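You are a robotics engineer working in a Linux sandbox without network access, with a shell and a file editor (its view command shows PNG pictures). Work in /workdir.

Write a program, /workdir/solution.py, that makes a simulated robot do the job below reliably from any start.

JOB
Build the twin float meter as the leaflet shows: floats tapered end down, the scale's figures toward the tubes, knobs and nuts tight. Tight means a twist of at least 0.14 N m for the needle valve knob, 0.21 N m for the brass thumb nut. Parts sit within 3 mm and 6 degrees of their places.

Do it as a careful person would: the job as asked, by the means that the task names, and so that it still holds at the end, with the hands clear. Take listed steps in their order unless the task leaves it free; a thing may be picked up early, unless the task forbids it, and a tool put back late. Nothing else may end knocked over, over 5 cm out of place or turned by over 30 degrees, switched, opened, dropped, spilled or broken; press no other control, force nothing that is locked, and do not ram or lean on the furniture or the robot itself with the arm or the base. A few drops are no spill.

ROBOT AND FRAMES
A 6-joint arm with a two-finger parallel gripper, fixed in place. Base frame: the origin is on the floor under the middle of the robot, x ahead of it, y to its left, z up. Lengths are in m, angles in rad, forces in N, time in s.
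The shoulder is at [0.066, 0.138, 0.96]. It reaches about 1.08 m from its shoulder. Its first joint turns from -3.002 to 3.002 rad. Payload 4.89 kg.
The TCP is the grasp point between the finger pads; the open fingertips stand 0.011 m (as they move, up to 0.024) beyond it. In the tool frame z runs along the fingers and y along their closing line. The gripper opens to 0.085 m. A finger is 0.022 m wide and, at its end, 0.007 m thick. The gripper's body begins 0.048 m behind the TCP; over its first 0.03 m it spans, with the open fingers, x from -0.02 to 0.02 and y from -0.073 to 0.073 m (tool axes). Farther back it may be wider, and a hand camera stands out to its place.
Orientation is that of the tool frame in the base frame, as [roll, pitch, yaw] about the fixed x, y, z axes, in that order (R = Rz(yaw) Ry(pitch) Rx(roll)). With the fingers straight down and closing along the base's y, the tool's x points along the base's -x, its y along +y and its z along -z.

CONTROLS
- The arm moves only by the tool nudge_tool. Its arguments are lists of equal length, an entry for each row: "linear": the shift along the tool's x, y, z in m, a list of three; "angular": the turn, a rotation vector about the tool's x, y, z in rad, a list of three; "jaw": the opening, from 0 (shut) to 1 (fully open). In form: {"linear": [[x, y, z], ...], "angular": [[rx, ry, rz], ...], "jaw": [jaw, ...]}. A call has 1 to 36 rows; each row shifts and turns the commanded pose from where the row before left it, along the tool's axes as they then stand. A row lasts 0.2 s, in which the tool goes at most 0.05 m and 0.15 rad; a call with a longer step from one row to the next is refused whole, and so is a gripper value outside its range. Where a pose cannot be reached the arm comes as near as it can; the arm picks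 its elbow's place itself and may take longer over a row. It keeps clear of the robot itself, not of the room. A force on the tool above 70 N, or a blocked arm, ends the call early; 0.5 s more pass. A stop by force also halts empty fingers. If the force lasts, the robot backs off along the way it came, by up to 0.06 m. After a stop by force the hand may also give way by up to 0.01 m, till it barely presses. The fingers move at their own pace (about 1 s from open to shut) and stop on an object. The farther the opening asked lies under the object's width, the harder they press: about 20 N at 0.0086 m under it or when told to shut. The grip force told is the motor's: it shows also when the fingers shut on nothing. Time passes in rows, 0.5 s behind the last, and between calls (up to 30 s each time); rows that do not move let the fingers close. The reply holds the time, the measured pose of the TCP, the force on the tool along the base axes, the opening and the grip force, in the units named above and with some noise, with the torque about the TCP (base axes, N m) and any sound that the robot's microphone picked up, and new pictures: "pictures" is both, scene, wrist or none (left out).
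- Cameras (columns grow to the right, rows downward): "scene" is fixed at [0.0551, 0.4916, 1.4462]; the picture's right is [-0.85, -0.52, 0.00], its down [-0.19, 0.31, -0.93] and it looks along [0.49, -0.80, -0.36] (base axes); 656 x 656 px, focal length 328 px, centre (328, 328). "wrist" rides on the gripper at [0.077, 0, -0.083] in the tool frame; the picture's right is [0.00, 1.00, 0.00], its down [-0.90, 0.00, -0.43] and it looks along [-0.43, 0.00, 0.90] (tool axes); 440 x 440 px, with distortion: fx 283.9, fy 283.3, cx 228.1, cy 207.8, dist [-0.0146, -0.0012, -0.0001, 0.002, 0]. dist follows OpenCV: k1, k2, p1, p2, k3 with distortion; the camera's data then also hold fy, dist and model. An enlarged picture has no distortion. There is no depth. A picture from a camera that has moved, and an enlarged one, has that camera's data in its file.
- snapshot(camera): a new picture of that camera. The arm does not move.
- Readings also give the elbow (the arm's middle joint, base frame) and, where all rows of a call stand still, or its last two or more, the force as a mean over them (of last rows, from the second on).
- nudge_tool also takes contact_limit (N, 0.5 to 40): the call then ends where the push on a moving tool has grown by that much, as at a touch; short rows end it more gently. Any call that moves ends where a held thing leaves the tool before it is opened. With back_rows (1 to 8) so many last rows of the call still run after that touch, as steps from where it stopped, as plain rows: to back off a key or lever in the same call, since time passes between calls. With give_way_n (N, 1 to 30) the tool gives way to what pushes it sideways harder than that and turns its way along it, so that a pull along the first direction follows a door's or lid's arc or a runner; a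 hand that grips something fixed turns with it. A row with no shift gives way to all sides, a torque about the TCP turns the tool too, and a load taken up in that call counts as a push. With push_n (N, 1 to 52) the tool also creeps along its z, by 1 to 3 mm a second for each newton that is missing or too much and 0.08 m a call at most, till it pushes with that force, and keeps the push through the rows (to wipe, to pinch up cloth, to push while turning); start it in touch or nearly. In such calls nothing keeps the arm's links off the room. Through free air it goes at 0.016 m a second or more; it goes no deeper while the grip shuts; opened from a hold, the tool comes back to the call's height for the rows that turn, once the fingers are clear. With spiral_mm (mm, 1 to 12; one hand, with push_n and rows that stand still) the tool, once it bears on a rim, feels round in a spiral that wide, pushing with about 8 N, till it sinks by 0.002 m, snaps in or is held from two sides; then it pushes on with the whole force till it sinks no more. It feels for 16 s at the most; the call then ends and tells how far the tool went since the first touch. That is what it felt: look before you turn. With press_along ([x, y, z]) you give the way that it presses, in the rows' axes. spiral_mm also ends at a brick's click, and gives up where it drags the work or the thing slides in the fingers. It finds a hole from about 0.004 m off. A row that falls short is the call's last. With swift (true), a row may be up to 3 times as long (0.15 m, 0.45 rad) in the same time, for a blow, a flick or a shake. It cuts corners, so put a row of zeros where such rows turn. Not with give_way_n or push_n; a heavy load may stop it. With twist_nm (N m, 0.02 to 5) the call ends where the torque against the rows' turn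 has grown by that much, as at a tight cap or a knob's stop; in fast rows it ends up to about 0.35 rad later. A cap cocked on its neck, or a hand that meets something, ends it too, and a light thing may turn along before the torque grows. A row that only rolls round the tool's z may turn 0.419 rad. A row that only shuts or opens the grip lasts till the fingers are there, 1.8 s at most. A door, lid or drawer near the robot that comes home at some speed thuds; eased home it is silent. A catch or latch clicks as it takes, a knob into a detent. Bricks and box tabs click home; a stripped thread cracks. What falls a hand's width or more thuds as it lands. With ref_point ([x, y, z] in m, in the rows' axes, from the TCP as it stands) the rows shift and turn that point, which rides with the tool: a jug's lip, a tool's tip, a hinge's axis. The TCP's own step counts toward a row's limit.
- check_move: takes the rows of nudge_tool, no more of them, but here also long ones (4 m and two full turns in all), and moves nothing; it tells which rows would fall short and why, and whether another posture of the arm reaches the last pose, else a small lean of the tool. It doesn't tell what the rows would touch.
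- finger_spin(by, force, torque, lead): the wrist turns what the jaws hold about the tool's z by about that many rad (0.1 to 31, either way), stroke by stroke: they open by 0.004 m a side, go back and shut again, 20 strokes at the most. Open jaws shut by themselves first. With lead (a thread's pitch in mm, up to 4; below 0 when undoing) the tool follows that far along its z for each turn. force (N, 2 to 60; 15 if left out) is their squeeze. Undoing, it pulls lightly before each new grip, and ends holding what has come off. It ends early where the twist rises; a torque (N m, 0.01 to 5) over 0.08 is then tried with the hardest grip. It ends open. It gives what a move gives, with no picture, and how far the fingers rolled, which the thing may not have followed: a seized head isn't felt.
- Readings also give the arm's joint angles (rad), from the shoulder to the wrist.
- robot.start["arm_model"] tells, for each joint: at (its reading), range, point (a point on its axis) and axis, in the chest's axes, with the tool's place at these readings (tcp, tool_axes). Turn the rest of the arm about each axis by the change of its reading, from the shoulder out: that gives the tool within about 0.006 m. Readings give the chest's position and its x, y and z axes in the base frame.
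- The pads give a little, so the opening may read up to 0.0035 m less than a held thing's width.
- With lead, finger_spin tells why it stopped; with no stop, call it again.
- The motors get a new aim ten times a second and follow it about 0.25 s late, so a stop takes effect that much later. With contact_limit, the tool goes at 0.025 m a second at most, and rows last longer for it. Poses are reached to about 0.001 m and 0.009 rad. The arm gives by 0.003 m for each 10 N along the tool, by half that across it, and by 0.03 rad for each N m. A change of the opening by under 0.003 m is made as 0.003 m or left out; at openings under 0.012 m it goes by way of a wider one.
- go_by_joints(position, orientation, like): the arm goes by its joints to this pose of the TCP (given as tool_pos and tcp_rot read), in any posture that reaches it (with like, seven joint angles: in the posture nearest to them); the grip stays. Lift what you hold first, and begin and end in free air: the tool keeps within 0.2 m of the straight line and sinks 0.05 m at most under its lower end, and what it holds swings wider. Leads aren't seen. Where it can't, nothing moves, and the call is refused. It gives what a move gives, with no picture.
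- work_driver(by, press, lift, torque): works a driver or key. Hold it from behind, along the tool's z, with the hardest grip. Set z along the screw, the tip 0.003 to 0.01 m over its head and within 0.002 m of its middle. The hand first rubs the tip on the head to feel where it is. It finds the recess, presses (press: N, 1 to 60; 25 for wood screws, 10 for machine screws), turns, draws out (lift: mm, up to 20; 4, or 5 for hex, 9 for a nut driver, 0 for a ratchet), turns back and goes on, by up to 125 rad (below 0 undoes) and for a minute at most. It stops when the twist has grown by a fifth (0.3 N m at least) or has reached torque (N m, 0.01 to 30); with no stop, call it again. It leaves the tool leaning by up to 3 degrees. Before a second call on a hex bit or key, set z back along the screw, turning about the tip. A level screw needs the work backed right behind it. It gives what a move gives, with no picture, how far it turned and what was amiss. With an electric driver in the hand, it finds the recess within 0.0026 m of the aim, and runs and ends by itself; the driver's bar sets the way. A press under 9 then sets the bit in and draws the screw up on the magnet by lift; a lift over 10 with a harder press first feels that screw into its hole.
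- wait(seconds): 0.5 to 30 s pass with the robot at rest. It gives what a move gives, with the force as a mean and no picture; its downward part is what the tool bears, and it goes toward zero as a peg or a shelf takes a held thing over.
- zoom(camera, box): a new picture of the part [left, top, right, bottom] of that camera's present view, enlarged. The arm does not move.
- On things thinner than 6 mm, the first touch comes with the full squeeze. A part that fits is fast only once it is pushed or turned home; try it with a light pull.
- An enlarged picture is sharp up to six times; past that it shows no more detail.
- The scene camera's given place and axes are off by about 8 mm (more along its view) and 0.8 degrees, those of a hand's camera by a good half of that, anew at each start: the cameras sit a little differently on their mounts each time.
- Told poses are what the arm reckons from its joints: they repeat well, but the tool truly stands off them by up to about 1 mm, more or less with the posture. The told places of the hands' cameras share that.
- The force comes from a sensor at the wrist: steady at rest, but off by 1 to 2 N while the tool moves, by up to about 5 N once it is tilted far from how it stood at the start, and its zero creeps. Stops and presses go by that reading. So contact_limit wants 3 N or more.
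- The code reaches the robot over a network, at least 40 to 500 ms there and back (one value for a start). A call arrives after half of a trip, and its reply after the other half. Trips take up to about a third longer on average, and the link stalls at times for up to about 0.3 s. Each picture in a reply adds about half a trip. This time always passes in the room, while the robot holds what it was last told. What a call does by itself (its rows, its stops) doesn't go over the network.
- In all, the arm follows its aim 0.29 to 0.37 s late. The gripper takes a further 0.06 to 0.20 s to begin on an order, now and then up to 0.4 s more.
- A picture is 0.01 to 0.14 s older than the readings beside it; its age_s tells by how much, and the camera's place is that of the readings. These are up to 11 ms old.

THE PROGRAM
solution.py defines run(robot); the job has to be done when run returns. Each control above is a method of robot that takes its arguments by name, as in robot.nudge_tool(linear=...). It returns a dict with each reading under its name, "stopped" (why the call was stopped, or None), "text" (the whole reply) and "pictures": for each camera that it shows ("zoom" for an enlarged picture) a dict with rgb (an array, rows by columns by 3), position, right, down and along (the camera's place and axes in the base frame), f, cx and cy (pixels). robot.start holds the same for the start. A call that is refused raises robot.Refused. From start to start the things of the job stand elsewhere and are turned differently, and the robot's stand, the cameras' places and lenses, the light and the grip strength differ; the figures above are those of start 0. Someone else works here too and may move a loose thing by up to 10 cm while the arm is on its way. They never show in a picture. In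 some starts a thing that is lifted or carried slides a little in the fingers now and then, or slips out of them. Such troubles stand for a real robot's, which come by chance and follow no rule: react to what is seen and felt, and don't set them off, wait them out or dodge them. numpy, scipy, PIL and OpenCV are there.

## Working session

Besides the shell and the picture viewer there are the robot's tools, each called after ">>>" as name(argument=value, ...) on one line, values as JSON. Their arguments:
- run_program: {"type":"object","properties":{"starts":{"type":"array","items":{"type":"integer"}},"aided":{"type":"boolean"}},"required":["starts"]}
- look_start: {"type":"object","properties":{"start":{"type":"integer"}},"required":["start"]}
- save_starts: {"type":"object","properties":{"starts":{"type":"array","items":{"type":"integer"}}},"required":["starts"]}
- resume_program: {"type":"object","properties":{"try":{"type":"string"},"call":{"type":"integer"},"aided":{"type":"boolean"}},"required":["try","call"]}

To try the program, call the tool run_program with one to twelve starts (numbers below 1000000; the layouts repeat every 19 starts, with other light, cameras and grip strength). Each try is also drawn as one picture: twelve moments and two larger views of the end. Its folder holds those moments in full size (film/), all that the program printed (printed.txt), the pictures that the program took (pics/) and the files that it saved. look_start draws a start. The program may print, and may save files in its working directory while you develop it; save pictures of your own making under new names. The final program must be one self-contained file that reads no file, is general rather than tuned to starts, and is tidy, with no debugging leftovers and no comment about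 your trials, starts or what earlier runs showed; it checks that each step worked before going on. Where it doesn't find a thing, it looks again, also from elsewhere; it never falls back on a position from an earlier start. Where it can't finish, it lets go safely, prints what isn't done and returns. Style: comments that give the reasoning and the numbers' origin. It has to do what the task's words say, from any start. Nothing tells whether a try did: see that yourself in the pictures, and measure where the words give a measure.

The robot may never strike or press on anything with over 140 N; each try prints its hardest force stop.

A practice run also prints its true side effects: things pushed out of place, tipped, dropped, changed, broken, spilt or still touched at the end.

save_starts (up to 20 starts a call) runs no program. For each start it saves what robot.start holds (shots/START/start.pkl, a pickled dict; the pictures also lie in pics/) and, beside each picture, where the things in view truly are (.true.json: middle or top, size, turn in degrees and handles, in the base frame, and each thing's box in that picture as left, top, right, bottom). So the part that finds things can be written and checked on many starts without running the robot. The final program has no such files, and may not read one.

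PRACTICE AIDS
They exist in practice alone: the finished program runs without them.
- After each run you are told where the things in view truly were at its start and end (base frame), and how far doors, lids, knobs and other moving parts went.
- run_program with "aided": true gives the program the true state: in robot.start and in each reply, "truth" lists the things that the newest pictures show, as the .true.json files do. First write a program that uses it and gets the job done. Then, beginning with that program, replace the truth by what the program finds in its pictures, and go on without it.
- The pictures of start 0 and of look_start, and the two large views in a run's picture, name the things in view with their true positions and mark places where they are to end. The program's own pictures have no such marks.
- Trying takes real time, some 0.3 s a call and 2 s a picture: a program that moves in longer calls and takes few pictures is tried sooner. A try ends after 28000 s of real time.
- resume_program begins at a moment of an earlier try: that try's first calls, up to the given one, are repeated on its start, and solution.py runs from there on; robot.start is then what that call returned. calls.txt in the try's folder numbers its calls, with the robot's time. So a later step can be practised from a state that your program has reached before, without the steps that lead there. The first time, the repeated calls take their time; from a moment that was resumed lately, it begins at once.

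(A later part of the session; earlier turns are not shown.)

```bash
cd /workdir; ls; ls dev; wc -l dev/p*.py; cat dev/p10_geom.py
```

```text
data
dev
pics
runs
shots
solution.py
start0
base0.py
build.py
collect.py
data.py
fitbase.py
fitparts.py
lib.py
mont.py
old
p10_geom.py
p20_models.py
p30_vision.py
p40_arm.py
p50_world.py
p60_grips.py
p65_recognise.py
p70_eyes.py
summ.py
t1.py
t10.py
t11.py
t12.py
t13.py
t14.py
t15.py
t16.py
t17.py
t18.py
t19.py
t2.py
t3.py
t4.py
t5.py
t6.py
t7.py
t8.py
t9.py
x1.py
x2.py
x_common.py
  262 dev/p10_geom.py
  211 dev/p20_models.py
  244 dev/p30_vision.py
  164 dev/p40_arm.py
  133 dev/p50_world.py
  111 dev/p60_grips.py
  204 dev/p65_recognise.py
   90 dev/p70_eyes.py
 1419 total
import functools
import itertools

import cv2
import numpy as np
from scipy.optimize import least_squares
from scipy.spatial.transform import Rotation

MM = 0.001
EX, EY, EZ = np.eye(3)


# ------------------------------------------------------------------ geometry

def unit(v):
    v = np.asarray(v, float)
    return v / np.maximum(np.linalg.norm(v, axis=-1, keepdims=True), 1e-12)


def turn(vector):
    """The rotation matrix of a rotation vector."""
    return cv2.Rodrigues(np.asarray(vector, float))[0]


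def turn_vector(R):
    return Rotation.from_matrix(R).as_rotvec()


def swing(a, b):
    """The rotation vector of the shortest turn that takes direction a to b."""
    axis = np.cross(a, b)
    if np.linalg.norm(axis) < 1e-9:
        axis = np.cross(a, EX if abs(a[0]) < 0.9 else EY)
    return unit(axis) * angle(a, b)


def angle(a, b):
    return float(np.arctan2(np.linalg.norm(np.cross(a, b)), np.dot(a, b)))


def heading(azimuth):
    return np.array([np.cos(azimuth), np.sin(azimuth), 0.0])


def wrap(a):
    return (a + np.pi) % (2 * np.pi) - np.pi


class Pose:
    """A rigid placement: pose(points) takes points from its own frame to the outer one."""

    def __init__(self, p=(0, 0, 0), R=None):
        self.p = np.array(p, float)
        self.R = np.eye(3) if R is None else np.array(R, float)

    def __call__(self, points):
        return np.asarray(points, float) @ self.R.T + self.p

    def __matmul__(self, other):
        return Pose(self(other.p), self.R @ other.R)

    def local(self, points):
        return (np.asarray(points, float) - self.p) @ self.R

    def inverse(self):
        return Pose(-self.p @ self.R, self.R.T)

    def shifted(self, by):
        return Pose(self.p + by, self.R)

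    def turned(self, vector, about):
        R = turn(vector)
        return Pose(about + R @ (self.p - about), R @ self.R)

    @property
    def axis(self):
        return self.R[:, 2]

    @property
    def yaw(self):
        return float(np.arctan2(self.R[1, 0], self.R[0, 0]))


def level_pose(p, yaw=0.0):
    return Pose(p, turn(yaw * EZ))


# -------------------------------------------------------------------- shapes
# A shape tells the signed distance of points to its surface (for clearances and for what hides
# what) and its contour as seen from an eye (for fitting it to pictures). Sizes are given in mm.

STEP_EDGE, DARK_LINE = 0, 1


class Contour:
    """Points on visible edges, with the edges' directions and their kind."""

    def __init__(self, points, tangents, kinds=STEP_EDGE):
        self.points = np.asarray(points, float).reshape(-1, 3)
        self.tangents = np.broadcast_to(tangents, self.points.shape)
        self.kinds = np.broadcast_to(kinds, len(self.points))

    def __getitem__(self, keep):
        return Contour(self.points[keep], self.tangents[keep], self.kinds[keep])

    def placed(self, pose):
        return Contour(pose(self.points), self.tangents @ pose.R.T, self.kinds)

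    @staticmethod
    def join(pieces):
        return Contour(*(np.concatenate([getattr(c, name) for c in pieces])
                         for name in ("points", "tangents", "kinds")))


def segment(a, b, count):
    a, b = np.array(a, float), np.array(b, float)
    return Contour((a + np.outer((np.arange(count) + 0.5) / count, b - a)) * MM, unit(b - a))


def circle(x, y, z, radius, count=36, kind=STEP_EDGE):
    t = (np.arange(count) + 0.5) * 2 * np.pi / count
    c, s, o = np.cos(t), np.sin(t), np.zeros(count)
    return Contour((np.c_[c, s, o] * radius + [x, y, z]) * MM, np.c_[-s, c, o], kind)


def rectangle(x, y, z, half_x, half_y, counts, corner=2.0):
    """A level rectangle's sides, without its rounded corners."""
    sides = []
    for s in (-1, 1):
        sides.append(segment((x - half_x + corner, y + s * half_y, z),
                             (x + half_x - corner, y + s * half_y, z), counts[0]))
        sides.append(segment((x + s * half_x, y - half_y + corner, z),
                             (x + s * half_x, y + half_y - corner, z), counts[1]))
    return Contour.join(sides)


def flanks(eye, x, y, low, high, count):
    """The two outline edges of an upright cone frustum; low and high are (radius, height)."""
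    towards = np.arctan2(eye[1] / MM - y, eye[0] / MM - x)
    reach = max(np.hypot(eye[0] / MM - x, eye[1] / MM - y), 1e-6)
    slope = (high[0] - low[0]) / (high[1] - low[1])
    spread = np.arccos(np.clip((low[0] + slope * (eye[2] / MM - low[1])) / reach, -1, 1))
    return Contour.join([segment(heading(a) * low[0] + [x, y, low[1]],
                                 heading(a) * high[0] + [x, y, high[1]], count)
                         for a in (towards - spread, towards + spread)])


class Box:
    def __init__(self, xs, ys, zs):
        self.low, self.high = np.array([xs, ys, zs], float).T * MM

    def distance(self, points):
        out = np.maximum(self.low - points, points - self.high)
        return np.linalg.norm(np.maximum(out, 0), axis=-1) + np.minimum(out.max(-1), 0)


class Tent:
    """A roof on the ground: its ridge runs along x, `front` behind the edge at y = 0."""

    def __init__(self, half, front, back, height):
        self.low, self.high = np.array([[-half, 0, 0], [half, back, height]]) * MM
        self.corners = np.array([(s * half, y, z) for s in (-1, 1) for y, z in ((0, 0), (front, height), (back, 0))]) * MM
        self.normals = unit([(1, 0, 0), (-1, 0, 0), (0, -height, front), (0, height, back - front)])
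        self.offsets = (self.corners @ self.normals.T).max(0)

    def distance(self, points):
        return (points @ self.normals.T - self.offsets).max(-1)


def box_corners(solid):
    """The corners of the box round a solid or a shape."""
    return np.array(list(itertools.product(*zip(solid.low, solid.high))))


class Post:
    """An upright solid cylinder."""

    def __init__(self, x, y, radius, zs):
        self.middle, self.radius = np.array([x, y]) * MM, radius * MM
        self.low = np.array([x - radius, y - radius, zs[0]]) * MM
        self.high = np.array([x + radius, y + radius, zs[1]]) * MM

    def distance(self, points):
        side = np.hypot(points[..., 0] - self.middle[0], points[..., 1] - self.middle[1]) - self.radius
        end = np.maximum(self.low[2] - points[..., 2], points[..., 2] - self.high[2])
        return np.hypot(np.maximum(side, 0), np.maximum(end, 0)) + np.minimum(np.maximum(side, end), 0)


def blocked(points, eye, solid, pose=None, skin=0.15 * MM):
    """Which of the points are hidden from the eye by the solid, which stands at the pose."""
    if pose is not None:
        points, eye = pose.local(points), pose.local(eye)
    ray = eye - points
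    length = np.linalg.norm(ray, axis=1)
    ray = ray / length[:, None]
    with np.errstate(divide="ignore", invalid="ignore"):
        a, b = (solid.low - MM - points) / ray, (solid.high + MM - points) / ray
    enter = np.maximum(np.nanmax(np.minimum(a, b), 1), 0.4 * MM)
    leave = np.minimum(np.nanmin(np.maximum(a, b), 1), length)
    hidden = np.zeros(len(points), bool)
    near = np.flatnonzero(enter < leave)
    if len(near):
        # The steps are closest where the ray sets out, since a point's own body hides it there.
        t = enter[near, None] + (leave - enter)[near, None] * np.linspace(0, 1, 22) ** 1.5
        hidden[near] = (solid.distance(points[near, None] + t[..., None] * ray[near, None]) < -skin).any(1)
    return hidden


class Shape:
    """A thing made of simple solids, with the edges by which it is recognised."""

    def __init__(self, solids, edges, posts=(), clear=False):
        self.solids, self.fixed_edges, self.posts = solids, edges, posts
        self.opaque = [] if clear else solids
        self.low = np.min([s.low for s in solids], 0)
        self.high = np.max([s.high for s in solids], 0)
        self.middle = (self.low + self.high) / 2
        self.size = float(np.linalg.norm(self.high - self.low))

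    def all_edges(self, eye):
        return Contour.join(self.fixed_edges + [flanks(eye, *post) for post in self.posts])

    def contour(self, eye):
        edges = self.all_edges(eye)
        hidden = np.zeros(len(edges.points), bool)
        for solid in self.opaque:
            hidden |= blocked(edges.points, eye, solid)
        return edges[~hidden]


class Lathe:
    """A solid of revolution about z; its profile lists (radius, height) round the material."""
    CELL, MARGIN = 0.1, 3.0

    def __init__(self, profile):
        profile = np.array(profile, float)
        radius, height = profile.max(0)
        self.low = np.array([-radius, -radius, 0]) * MM
        self.high = np.array([radius, radius, height]) * MM
        # The distances are tabled over a section through the whole body, then halved at the axis.
        columns, rows = int((radius + self.MARGIN) / self.CELL), int((height + 2 * self.MARGIN) / self.CELL)
        section = np.zeros((rows, 2 * columns + 1), np.uint8)
        for side in (-1, 1):
            outline = np.c_[columns + side * profile[:, 0] / self.CELL, (profile[:, 1] + self.MARGIN) / self.CELL]
            cv2.fillPoly(section, [np.round(outline).astype(np.int32)], 1)
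        outside, inside = (cv2.distanceTransform(m, cv2.DIST_L2, 5) for m in (1 - section, section))
        self.table = ((outside - np.maximum(inside - 1, 0)) * self.CELL * MM)[:, columns:]

    def distance(self, points):
        r = np.hypot(points[..., 0], points[..., 1]) / (self.CELL * MM)
        z = (points[..., 2] / MM + self.MARGIN) / self.CELL
        column, row = np.minimum(r, self.table.shape[1] - 1), np.clip(z, 0, self.table.shape[0] - 1)
        beyond = np.hypot(r - column, z - row) * self.CELL * MM
        return self.table[np.rint(row).astype(int), np.rint(column).astype(int)] + beyond


def turned_shape(profile, marks=()):
    """A turned part. Its profile starts on the axis and runs out, up and back in."""
    edges = [circle(0, 0, z, r, int(14 + 2 * r)) for r, z in profile if r > 0]
    posts = [(0, 0, low, high, int(np.clip((high[1] - low[1]) / 1.5, 1, 16)))
             for low, high in zip(profile, profile[1:]) if high[1] - low[1] > 1.4]
    return Shape([Lathe(profile)], edges + list(marks), posts)
```

```bash
cd /workdir; cat dev/p20_models.py
```

```text
# ------------------------------------------------------- the things of the job
# All sizes are in mm, measured by fitting these models to enlarged pictures. Each thing's frame
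# has its origin under its middle and z up, as it stands in the finished meter.

BENCH_HEIGHT = 0.74

BLOCK_TOP, PORT_TOP, ROD_TOP = 40, 49, 184
TUBE_LINE, ROD_X, SOCKET_X, PORT_X, PORT_Y = 8, 54, 22, 34, -45
FRONT_SLOT, BACK_SLOT = -18, 34

# The base's x runs to the right and its y to the back, as seen from the knobs' side.
BASE = Shape(
    [Box((-90, 90), (-68, 68), (0, 14)), Box((-66, 66), (-60, 44), (0, BLOCK_TOP)),
     Box((-88, 88), (-18, -2), (14, 36))]
    + [Post(s * ROD_X, TUBE_LINE, 4, (BLOCK_TOP, ROD_TOP)) for s in (-1, 1)]
    + [Post(s * PORT_X, PORT_Y, 8, (BLOCK_TOP, PORT_TOP)) for s in (-1, 1)],
    [rectangle(0, -8, BLOCK_TOP + 0.2, 66, 52, (24, 20), 4),
     circle(-SOCKET_X, TUBE_LINE, BLOCK_TOP + 0.2, 17, 32), circle(SOCKET_X, TUBE_LINE, BLOCK_TOP + 0.2, 14, 28)]
    + [rectangle(0, y, BLOCK_TOP + 0.2, 40.3, 2.3, (16, 2), 1) for y in (FRONT_SLOT, BACK_SLOT)]
    + [circle(s * PORT_X, PORT_Y, PORT_TOP + 0.3, r, n) for s in (-1, 1) for r, n in ((7.9, 20), (4.3, 14))]
    + [circle(s * ROD_X, TUBE_LINE, ROD_TOP, 3, 10) for s in (-1, 1)],
    [(s * ROD_X, TUBE_LINE, (4, BLOCK_TOP + 3), (4, 160), 10) for s in (-1, 1)])


def bush_shape(r):
    return turned_shape([(0, 0), (r - 1.2, 0), (r, 1.2), (r, 18), (r - 1.9, 18), (r - 3.1, 16.8), (r - 3.1, 8), (0, 8)],
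                        [circle(0, 0, 8, 1.4, 8)])


def stop_shape(r):
    return turned_shape([(0, 0), (r - 6.3, 0), (r - 4.8, 1.5), (r - 4.8, 8), (r - 1, 8), (r, 9), (r, 19),
                         (r - 1, 20), (0, 20)])


def float_shape(r, foot):
    return turned_shape([(0, 0), (foot, 0), (r, 6), (r, 19), (r, 22.5), (r - 0.4, 23), (0, 23)])


KNOB_SHAPE = turned_shape([(0, 0), (1, 0), (3, 3.6), (3, 8.5), (5.8, 8.5), (5.8, 16.5), (12, 16.5), (13, 17.4),
                           (13, 28.7), (11.9, 30), (0, 30)])
NUT_SHAPE = turned_shape([(4.3, 0), (8, 0), (8, 5), (13.2, 5), (14, 5.8), (14, 14), (13.2, 15), (4.3, 15)])


def tube_shape(r):
    """Clear glass: it hides nothing of itself and is known by its five dark rings."""
    rings = [circle(0, 0, z, r, 36, DARK_LINE) for z in (20, 35, 50, 65, 80)]
    return Shape([Lathe([(r - 3, 0), (r, 0), (r, 100), (r - 3, 100)])], rings + [circle(0, 0, z, r, 20) for z in (0, 100)],
                 [(0, 0, (r, 0), (r, 100), 12)], clear=True)


def plate_shape(marks):
    """A plate 80 x 4 x 104 with its face toward -y; marks are edges on that face as (x, z, x, z)."""
    edges = [rectangle(0, 0, z, 40, 2, (16, 2), 0.7) for z in (0, 104)]
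    edges += [segment((s * 40, y, 1), (s * 40, y, 103), 12) for s in (-1, 1) for y in (-2, 2)]
    edges += [segment((a, -2, b), (c, -2, d), int(2 + np.hypot(c - a, d - b) / 5)) for a, b, c, d in marks]
    return Shape([Box((-40, 40), (-2, 2), (0, 104))], edges)


SCALE_SHAPE = plate_shape([(s * 17, 94.5, s * 38, 94.5) for s in (-1, 1)]
                          + [(s * 15.7, 95, s * 15.7, 102) for s in (-1, 1)])
GUARD_SHAPE = plate_shape([(-39, 94, 39, 94)])
HEAD_SHAPE = Shape([Box((-66, 66), (-17, 17), (0, 16))],
                   [rectangle(0, 0, z, 66, 17, (24, 8), 5) for z in (0, 16)]
                   + [circle(s * ROD_X, 0, 16, 4.7, 20) for s in (-1, 1)])

TRAY_FLOOR, TRAY_RIM = 4, 12


def tray_shape(holders, edges):
    rims = [Box((-125, 125), sorted((s * 126, s * 130)), (0, TRAY_RIM)) for s in (-1, 1)]
    rims += [Box(sorted((s * 121, s * 125)), (-130, 130), (0, TRAY_RIM)) for s in (-1, 1)]
    return Shape([Box((-125, 125), (-130, 130), (0, TRAY_FLOOR))] + rims + holders,
                 [rectangle(0, 0, TRAY_RIM, 124.3 - w, 129.3 - w, (30, 30), 5) for w in (0, 3)] + edges)


TUBE_HOLDERS = ((-60.5, 84, 16.5), (39.5, 84, 13.5))
KNOB_HOLDERS = ((-88, -87), (-28, -87))
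SCALE_HOLDER, GUARD_HOLDER = 103.5, 47.5
TUBE_TRAY = tray_shape([Post(x, y, r, (0, 16)) for x, y, r in TUBE_HOLDERS],
                       [circle(x, y, 16, r - w, 16) for x, y, r in TUBE_HOLDERS for w in (0, 3)])
FRAME_TRAY = tray_shape([Box((-46, 46), (y - 6, y + 6), (0, 20)) for y in (SCALE_HOLDER, GUARD_HOLDER)]
                        + [Post(x, y, 7, (0, 12)) for x, y in KNOB_HOLDERS],
                        [rectangle(0, y, 20, 46, 6, (10, 2)) for y in (SCALE_HOLDER, GUARD_HOLDER)]
                        + [circle(x, y, 12, r, 10) for x, y in KNOB_HOLDERS for r in (3.5, 7)])


# An A3 sheet that leans back by 27 degrees. It is found within 6 mm, so it is made 8 mm wider.
LEAFLET = Shape([Tent(218, 135, 260, 270)], [])


# -------------------------------------------------------------------- paints

class Paint:
    """A colour, as windows of hue (degrees), saturation and value; each may count less than fully.

    The windows hold about 98 % of a paint's pixels, once the bench is balanced to BENCH_BLUE.
    """
    SOFTNESS = np.array([3, 0.06, 0.06], np.float32)

    def __init__(self, *windows):
        self.windows = [(np.array(w[:3], np.float32).T, w[3] if len(w) > 3 else 1) for w in windows]

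    def likeness(self, hsv):
        return np.max([weight * np.clip(np.minimum(hsv - low, high - hsv) / self.SOFTNESS + 0.5, 0, 1).min(-1)
                       for (low, high), weight in self.windows], 0)


BENCH_BLUE = np.array([78, 102, 125]) / 255
ANY_HUE = (-70, 310)
RED = Paint(((-15, 14), (0.5, 2), (0.15, 2)))
ORANGE = Paint(((15, 32), (0.7, 2), (0.25, 2)))
YELLOW = Paint(((41, 56), (0.66, 2), (0.25, 2)))
GREEN = Paint(((105, 155), (0.35, 2), (0.04, 2)))
BLUE = Paint(((213, 235), (0.5, 2), (0.15, 2)))
BLACK = Paint((ANY_HUE, (-1, 0.55), (-1, 0.24)), (ANY_HUE, (-1, 0.55), (-1, 0.33), 0.5))
WHITE = Paint((ANY_HUE, (-1, 0.13), (0.5, 2)))
# Bare metal takes on the colours round it.
SILVER = Paint((ANY_HUE, (-1, 0.15), (0.5, 2)), (ANY_HUE, (-1, 0.4), (0.25, 2), 0.45))
# Where brass glints it is nearly white, which speaks for it only a little.
BRASS = Paint(((24, 47), (0.34, 0.72), (0.2, 2)), (ANY_HUE, (-1, 0.5), (0.92, 2), 0.6))
# Glass tints the beige trays and the blue bench toward the hues that lie between the two. Seen
# steeply it hardly does, so their own colours speak only a little against it.
GLASS = Paint(((52, 206), (-1, 0.33), (0.28, 2)), (ANY_HUE, (-1, 2), (-1, 2), 0.33))


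class Coat:
    """A convex piece of a thing in one paint. With `beyond`, a direction and a distance (mm), it is
    drawn only for eyes on the far side of that plane: there it covers the coats listed before."""

    def __init__(self, paint, points, beyond=None):
        self.paint, self.points, self.beyond = paint, points, beyond

    def shows(self, eye):
        return self.beyond is None or eye @ self.beyond[0] > self.beyond[1] * MM


def hoops(*profile, at=(0, 0)):
    """Points round an upright axis, at each (radius, height) of a profile."""
    return np.concatenate([circle(*at, z, r, 16).points for r, z in profile])


def block(xs, ys, zs):
    return box_corners(Box(xs, ys, zs))


# What the fixtures have in the paints of the parts.
BASE_COATS = ([Coat(BLACK, block((-92, 92), (-70, 70), (0, 14))), Coat(WHITE, block((-68, 68), (-62, 46), (14, 42)))]
              + [Coat(BRASS, hoops((11, BLOCK_TOP), (11, PORT_TOP), at=(s * PORT_X, PORT_Y))) for s in (-1, 1)]
              + [Coat(BRASS, block(sorted((s * 66, s * 90)), (-21, 1), (14, 38))) for s in (-1, 1)])
LEAFLET_COATS = [Coat(None, LEAFLET.solids[0].corners)]


# --------------------------------------------------------------------- parts

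ROUND = np.radians(np.arange(0, 360, 10))
ACROSS, ENDWISE = np.radians([0, 180]), np.radians([90, 270])


class Kind:
    """A sort of part. The pads may bear on it across `width`, between the heights of `band` (mm),
    with the tool's x at one of the azimuths round the part's axis. The last coat without a
    `beyond` is the one by which it is looked for. `mirrored` parts may go in either end up."""

    def __init__(self, name, shape, coats, width, band, azimuths=ROUND, mirrored=False):
        self.name, self.shape, self.coats, self.mirrored = name, shape, coats, mirrored
        self.azimuths, self.turned = azimuths, azimuths is ROUND
        self.width, self.band = width * MM, np.array(band) * MM
        self.paint = [coat.paint for coat in coats if coat.beyond is None][-1]
        self.hull = np.concatenate([coat.points for coat in coats])


def bush_kind(name, r):
    return Kind(name, bush_shape(r), [Coat(GREEN, hoops((r - 1.2, 0), (r, 1.2), (r, 18)))], 2 * r, (1.2, 18))


def tube_kind(name, r):
    return Kind(name, tube_shape(r), [Coat(GLASS, hoops((r, 0), (r, 100)))], 2 * r, (60, 100), mirrored=True)


def float_kind(name, r, foot, paint):
    cap = hoops((r, 19), (r, 23))
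    coats = [Coat(SILVER, cap), Coat(paint, hoops((foot, 0), (r, 6), (r, 19))), Coat(SILVER, cap, (EZ, 19))]
    return Kind(name, float_shape(r, foot), coats, 2 * r, (6, 22.5))


def stop_kind(name, r):
    coats = [Coat(ORANGE, hoops((r - 6.3, 0), (r - 4.8, 1.5), (r - 4.8, 8))), Coat(ORANGE, hoops((r, 8.5), (r, 19.5)))]
    return Kind(name, stop_shape(r), coats, 2 * r, (9, 19))


STEM = hoops((5.8, 8.5), (5.8, 16.5))
KNOB = Kind("needle valve knob", KNOB_SHAPE,
            [Coat(SILVER, hoops((1, 0), (3, 3.6), (3, 8.5))), Coat(BRASS, STEM), Coat(YELLOW, hoops((13, 17), (13, 29.5))),
             Coat(BRASS, STEM, (-EZ, -16.5))], 26, (17.4, 28.7))
WIDE_BUSH, NARROW_BUSH = bush_kind("wide tube bush", 16.5), bush_kind("narrow tube bush", 13.5)
WIDE_TUBE, NARROW_TUBE = tube_kind("wide sight tube", 13), tube_kind("narrow sight tube", 10)
WIDE_FLOAT, NARROW_FLOAT = float_kind("wide float", 9, 6, RED), float_kind("narrow float", 6.25, 4, BLACK)
WIDE_STOP, NARROW_STOP = stop_kind("wide float stop", 14.5), stop_kind("narrow float stop", 11.5)
# The plates are held by their edges: at their slots a finger on a face would meet the stops.
SCALE = Kind("scale plate", SCALE_SHAPE,
             [Coat(WHITE, block((-40, 40), (-2, 2), (0, 104))), Coat(RED, block((-38, -16), (-2, -2), (95, 103)), (-EY, 2)),
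              Coat(BLACK, block((16, 38), (-2, -2), (95, 103)), (-EY, 2))], 80, (60, 104), ENDWISE)
GUARD = Kind("splash guard", GUARD_SHAPE,
             [Coat(GLASS, block((-40, 40), (-2, 2), (0, 94))), Coat(BLUE, block((-40, 40), (-2, 2), (94, 104)))],
             80, (60, 104), ENDWISE)
HEAD = Kind("head block", HEAD_SHAPE, [Coat(BLUE, block((-66, 66), (-17, 17), (0, 16)))], 34, (0, 16), ACROSS, True)
NUT = Kind("brass thumb nut", NUT_SHAPE,
           [Coat(BRASS, hoops((8, 0), (8, 5))), Coat(BRASS, hoops((14, 5.4), (14, 14.6))),
            Coat(BLACK, hoops((4.3, 15)), (EZ, 15)), Coat(BLACK, hoops((4.3, 0)), (-EZ, 0))], 28, (5.8, 14))
```

```bash
cd /workdir; cat dev/p30_vision.py
```

```text
# ------------------------------------------------------------------ pictures

FAINT = 0.006  # the faintest edge, in tone per pixel: about twice what grain gives


class View:
    """A picture without distortion, and where its camera stood.

    The camera's frame has x to the picture's right, y down and z along the view. The mount is
    shared by all views of one camera.
    """
    SECTORS = 8

    def __init__(self, picture, mount):
        self.rgb, self.mount = picture["rgb"], mount
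        self.f, self.centre = picture["f"], np.array([picture["cx"], picture["cy"]]) - 0.5
        u, _, vt = np.linalg.svd(np.c_[picture["right"], picture["down"], picture["along"]])
        self.told = Pose(picture["position"], u @ vt)
        self.side = self.rgb.shape[0]
        # A root evens out the contrast between dark and bright parts of the picture.
        self.tone = cv2.GaussianBlur((self.rgb.astype(np.float32) / 255 + 0.03) ** 0.7, (0, 0), 0.8)
        self.hand_depth = np.full(self.rgb.shape[:2], np.inf, np.float32)
        self.hsv, self.likenesses = None, {}

    def likeness(self, paint):
        """How much each pixel looks like the paint, from 0 to 1."""
        if self.hsv is None:
            balanced = cv2.GaussianBlur(self.rgb * (self.mount.gain / 255).astype(np.float32), (0, 0), 1.2)
            self.hsv = cv2.cvtColor(balanced, cv2.COLOR_RGB2HSV)
            self.hsv[..., 0] = (self.hsv[..., 0] + 60) % 360 - 60
        if paint not in self.likenesses:
            # The median drops the thin seams in which two other colours mix to this one.
            self.likenesses[paint] = cv2.medianBlur(paint.likeness(self.hsv), 5)
        return self.likenesses[paint]

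    def edge_maps(self):
        """For step edges and dark lines, and for each sector of their normal: where they are, 0 to 255."""
        dx, dy = (cv2.Sobel(self.tone, -1, *order, scale=1 / 8) for order in ((1, 0), (0, 1)))
        strength, grey = np.sqrt((dx ** 2 + dy ** 2).sum(2)) + 1e-6, self.tone.mean(2)
        crest = (strength / cv2.dilate(strength, np.ones((5, 5)))) ** 4 * np.minimum(strength / (4 * FAINT), 1)
        maps = np.zeros((2, self.SECTORS, *grey.shape), np.uint8)
        for k in range(self.SECTORS):
            x, y, _ = heading(np.pi * k / self.SECTORS).tolist()
            beside = [cv2.warpAffine(grey, np.array([[1, 0, s * x], [0, 1, s * y]]), grey.shape,
                                     borderMode=cv2.BORDER_REPLICATE) for s in (-2, 2)]
            step = crest * (((x * dx + y * dy) ** 2).sum(2) / strength ** 2) ** 4
            line = np.clip((np.minimum(*beside) - grey - FAINT) / (4 * FAINT), 0, 1)
            for kind, found in ((STEP_EDGE, step), (DARK_LINE, line)):
                maps[kind, k] = 255 * cv2.GaussianBlur(cv2.dilate(found, np.ones((3, 3))), (0, 0), 1)
        return maps

    def outline(self, points):
        """The convex outline of points in the picture, in sixteenths of a pixel."""
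        return cv2.convexHull(np.rint(16 * np.clip(self.project(points), -5e4, 5e4)).astype(np.int32))

    def note_hand(self, balls):
        """Marks how far off the hand is wherever it is in the picture."""
        depth, pixels = self.camera.local(balls[:, :3])[:, 2], self.project(balls[:, :3])
        radii = (1.7 * MM + 2.5 * balls[:, 3]) * self.f / np.maximum(depth, 0.01)
        inside = (depth > 0.03) & (np.abs(pixels - self.side / 2).max(1) < self.side / 2 + radii)
        for k in sorted(np.flatnonzero(inside), key=lambda k: -depth[k]):
            cv2.circle(self.hand_depth, np.rint(pixels[k]).astype(int).tolist(), int(radii[k]) + 1, float(depth[k]), -1)

    @property
    def camera(self):
        return self.told @ self.mount.error

    def project(self, points):
        q = self.camera.local(points)
        return self.centre + self.f * q[..., :2] / np.maximum(q[..., 2:], 0.005)

    def scale(self, point):
        """Pixels per metre at a point."""
        return self.f / max(self.camera.local(point)[2], 0.005)

    def rays(self, pixels):
        flat = (np.asarray(pixels, float) - self.centre) / self.f
        return unit(np.concatenate([flat, np.ones_like(flat[..., :1])], -1)) @ self.camera.R.T

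    def on_plane(self, pixels, height):
        eye, rays = self.camera.p, self.rays(pixels)
        return eye + rays * (height - eye[2]) / np.minimum(rays[..., 2:], -0.02)

    def shows(self, points, border=2):
        """Which points fall inside the picture and aren't behind the gripper."""
        pixels = self.project(points)
        inside = ((pixels > border) & (pixels < self.side - 1 - border)).all(-1)
        at = np.clip(np.rint(pixels), 0, self.side - 1).astype(int)
        depth = self.camera.local(points)[..., 2]
        return inside & (depth > 0.01) & (depth < self.hand_depth[at[..., 1], at[..., 0]])

    def sample(self, image, pixels):
        pixels = np.asarray(pixels, np.float32)
        return cv2.remap(image, pixels[..., 0], pixels[..., 1], cv2.INTER_LINEAR, borderMode=cv2.BORDER_REPLICATE)


class Mount:
    """What is learnt about a camera: how it sits against its told place, and its colour cast."""

    def __init__(self):
        self.error, self.gain = Pose(), np.ones(3)


def seen_contour(view, shape, pose, others=()):
    """The shape's contour in the outer frame, less what the other (shape, pose) pairs hide."""
    eye = view.camera.p
    contour = shape.contour(pose.local(eye)).placed(pose)
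    contour = contour[view.shows(contour.points)]
    for other, place in others:
        for solid in other.opaque:
            contour = contour[~blocked(contour.points, eye, solid, place, skin=-0.5 * MM)]
    return contour


class Match:
    """For each point of a contour, the picture's edge that lies across it within reach (m)."""

    def __init__(self, view, contour, reach):
        self.view, self.points = view, contour.points
        pixels = view.project(contour.points)
        along = unit(view.project(contour.points + 1e-4 * contour.tangents) - pixels)
        self.normals = np.c_[-along[:, 1], along[:, 0]]
        self.scale = view.scale(contour.points.mean(0))
        span = max(reach * self.scale, 2.0)
        steps = np.arange(-int(span) - 3, int(span) + 4)
        across = pixels[:, None] + steps[:, None] * self.normals[:, None]
        tone = sum(view.sample(view.tone, across + s * along[:, None]) for s in (-2, 0, 2)) / 3
        step = np.linalg.norm(tone[:, 3:-1] - tone[:, 1:-3], axis=2) / 2
        grey = tone.mean(2)
        line = (np.minimum(grey[:, :-4], grey[:, 4:]) - grey[:, 2:-2]) / 1.5
        response = np.where((contour.kinds == DARK_LINE)[:, None], line, step)
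        left, middle, right = response[:, :-2], response[:, 1:-1], response[:, 2:]
        offsets = steps[3:-3]
        peak = (middle >= left) & (middle > right) & (middle > FAINT)
        merit = peak * np.maximum(middle, 0) ** 0.5 * np.exp(-(offsets / span) ** 2)
        rows, best = np.arange(len(pixels)), merit.argmax(1)
        a, b, c = left[rows, best], middle[rows, best], right[rows, best]
        found = merit[rows, best] > 0
        self.offsets = found * (offsets[best] + np.clip(0.5 * (a - c) / np.minimum(a - 2 * b + c, -1e-9), -1, 1))
        self.strength = found * np.clip(b / (4 * FAINT), 0, 1)
        self.targets = pixels + self.offsets[:, None] * self.normals

    def weights(self, spread):
        """Weights that fade for edges farther off than the spread (m)."""
        return self.strength / (1 + (self.offsets / max(spread * self.scale, 0.6)) ** 2) ** 2

    def slopes(self, about):
        """How each offset (m) shrinks with a shift and a turn of the contour about a point."""
        camera = self.view.camera
        q = camera.local(self.points)
        n = self.normals
        push = np.c_[n, -(n * q[:, :2]).sum(1) / q[:, 2]] @ camera.R.T * (self.view.f / self.scale / q[:, 2:])
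        return np.c_[push, np.cross(self.points - about, push)]


class Fit:
    """Moves a pose till the shape's contour lies on the pictures' edges.

    `reaches` (mm) narrow from round to round; before them, each picture is searched as far as
    `search` (mm) for where the contour fits as a whole. `stiffness` ties the shifts and turns
    along the outer axes to the first pose, each worth so many edge points (turns as if on a 10 mm
    arm). Told places are off by up to 1 mm with the posture, so each view keeps a small shift of
    its own, in `slack`. `support` is the share of the contour that lies on edges.
    """
    LEVER = np.array([1, 1, 1, 0.01, 0.01, 0.01]) ** 2
    SLACK_STIFFNESS = 3.0

    def __init__(self, views, shape, pose, reaches, stiffness=(0, 0, 0, 0, 0, 0), others=(), search=0):
        self.views, self.shape, self.others, self.first = views, shape, others, pose
        self.pose, self.slack, self.support, self.points = pose, np.zeros((len(views), 3)), 0.0, 0
        if search:
            self.slack += [self.search(view, search * MM) for view in views]
        for reach in reaches:
            self.step(reach * MM, np.asarray(stiffness) * self.LEVER)

    def search(self, view, reach):
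        contour, middle = seen_contour(view, self.shape, self.pose, self.others), self.pose(self.shape.middle)
        if len(contour.points) < 6:
            return np.zeros(3)
        span = int(min(reach * view.scale(middle), 80)) + 1
        pixels = view.project(contour.points)
        along = view.project(contour.points + 1e-4 * contour.tangents) - pixels
        sectors = np.rint(np.arctan2(along[:, 0], -along[:, 1]) / np.pi * view.SECTORS).astype(int) % view.SECTORS
        maps, total = np.pad(view.edge_maps, [(0, 0), (0, 0), (span, span), (span, span)]), 0.0
        for kind, sector, (column, row) in zip(contour.kinds, sectors, np.rint(pixels).astype(int)):
            total = total + maps[kind, sector, row:row + 2 * span + 1, column:column + 2 * span + 1].astype(np.float32)
        # Of two places that fit alike, the nearer wins.
        away = np.indices(total.shape)[::-1] - span
        best = (total * (1 - 0.15 * (away ** 2).sum(0) / span ** 2)).argmax()
        return view.camera.R[:, :2] @ away.reshape(2, -1)[:, best] / view.scale(middle)

    def step(self, reach, stiffness):
        middle, count = self.pose(self.shape.middle), len(self.views)
        gone = np.r_[middle - self.first(self.shape.middle), turn_vector(self.pose.R @ self.first.R.T), self.slack.ravel()]
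        ties = np.r_[stiffness, np.full(3 * count, self.SLACK_STIFFNESS if count > 1 else 1e4)]
        normal, pull = np.diag(ties + 0.1 * np.r_[self.LEVER, np.ones(3 * count)]), -ties * gone
        supports = [[0.0]]
        for k, view in enumerate(self.views):
            contour = seen_contour(view, self.shape, self.pose.shifted(self.slack[k]), self.others)
            if len(contour.points) >= 6:
                match = Match(view, contour, reach)
                weights, slopes = match.weights(reach / 2), match.slopes(middle + self.slack[k])
                slopes = np.c_[slopes, np.kron(np.eye(count)[k], slopes[:, :3])]
                normal += slopes.T @ (slopes * weights[:, None])
                pull += slopes.T @ (weights * match.offsets / match.scale)
                supports.append(match.weights(0.35 * MM))
        step = np.linalg.solve(normal, pull)
        self.pose, self.slack = self.pose.turned(step[3:6], middle).shifted(step[:3]), self.slack + step[6:].reshape(-1, 3)
        supports = np.concatenate(supports)
        self.support, self.points = float(supports.mean()), len(supports)


class Plan:
    """A square grid over a level plane, on which pictures are redrawn as if seen from above."""

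    def __init__(self, middle, half, cell):
        self.cell, self.corner = cell, np.asarray(middle[:2]) - half
        count = round(2 * half / cell)
        self.places = self.corner + cell * np.dstack(np.meshgrid(np.arange(count), np.arange(count)))

    def draw(self, view, image, height, unseen=0.0):
        points = np.dstack([self.places, np.full(self.places.shape[:2], height)])
        drawn = view.sample(image.astype(np.float32), view.project(points))
        drawn[~view.shows(points)] = unseen
        return drawn

    def find(self, drawn, pattern, yaws):
        """Where a pattern fits best, as (likeness, x, y, yaw); it lists rectangles (x0, x1, y0, y1, value)."""
        best = (-np.inf,)
        half = int(np.hypot(*np.abs([r[:4] for r in pattern]).reshape(-1, 2, 2).max((0, 2))) * MM / self.cell) + 1
        around = np.dstack(np.meshgrid(*[np.arange(-half, half + 1)] * 2)) * self.cell / MM
        for yaw in yaws:
            x, y = np.moveaxis(around @ turn(yaw * EZ)[:2, :2], -1, 0)
            kernel = np.zeros(x.shape, np.float32)
            for x0, x1, y0, y1, value in pattern:
                kernel[(x > x0) & (x < x1) & (y > y0) & (y < y1)] = value
            # The light and the dark part of the pattern count the same.
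            kernel /= np.where(kernel > 0, kernel[kernel > 0].sum(), -kernel[kernel < 0].sum())
            _, likeness, _, (column, row) = cv2.minMaxLoc(cv2.filter2D(drawn, -1, kernel, borderType=cv2.BORDER_CONSTANT))
            best = max(best, (likeness, *self.places[row, column], yaw))
        return best
```

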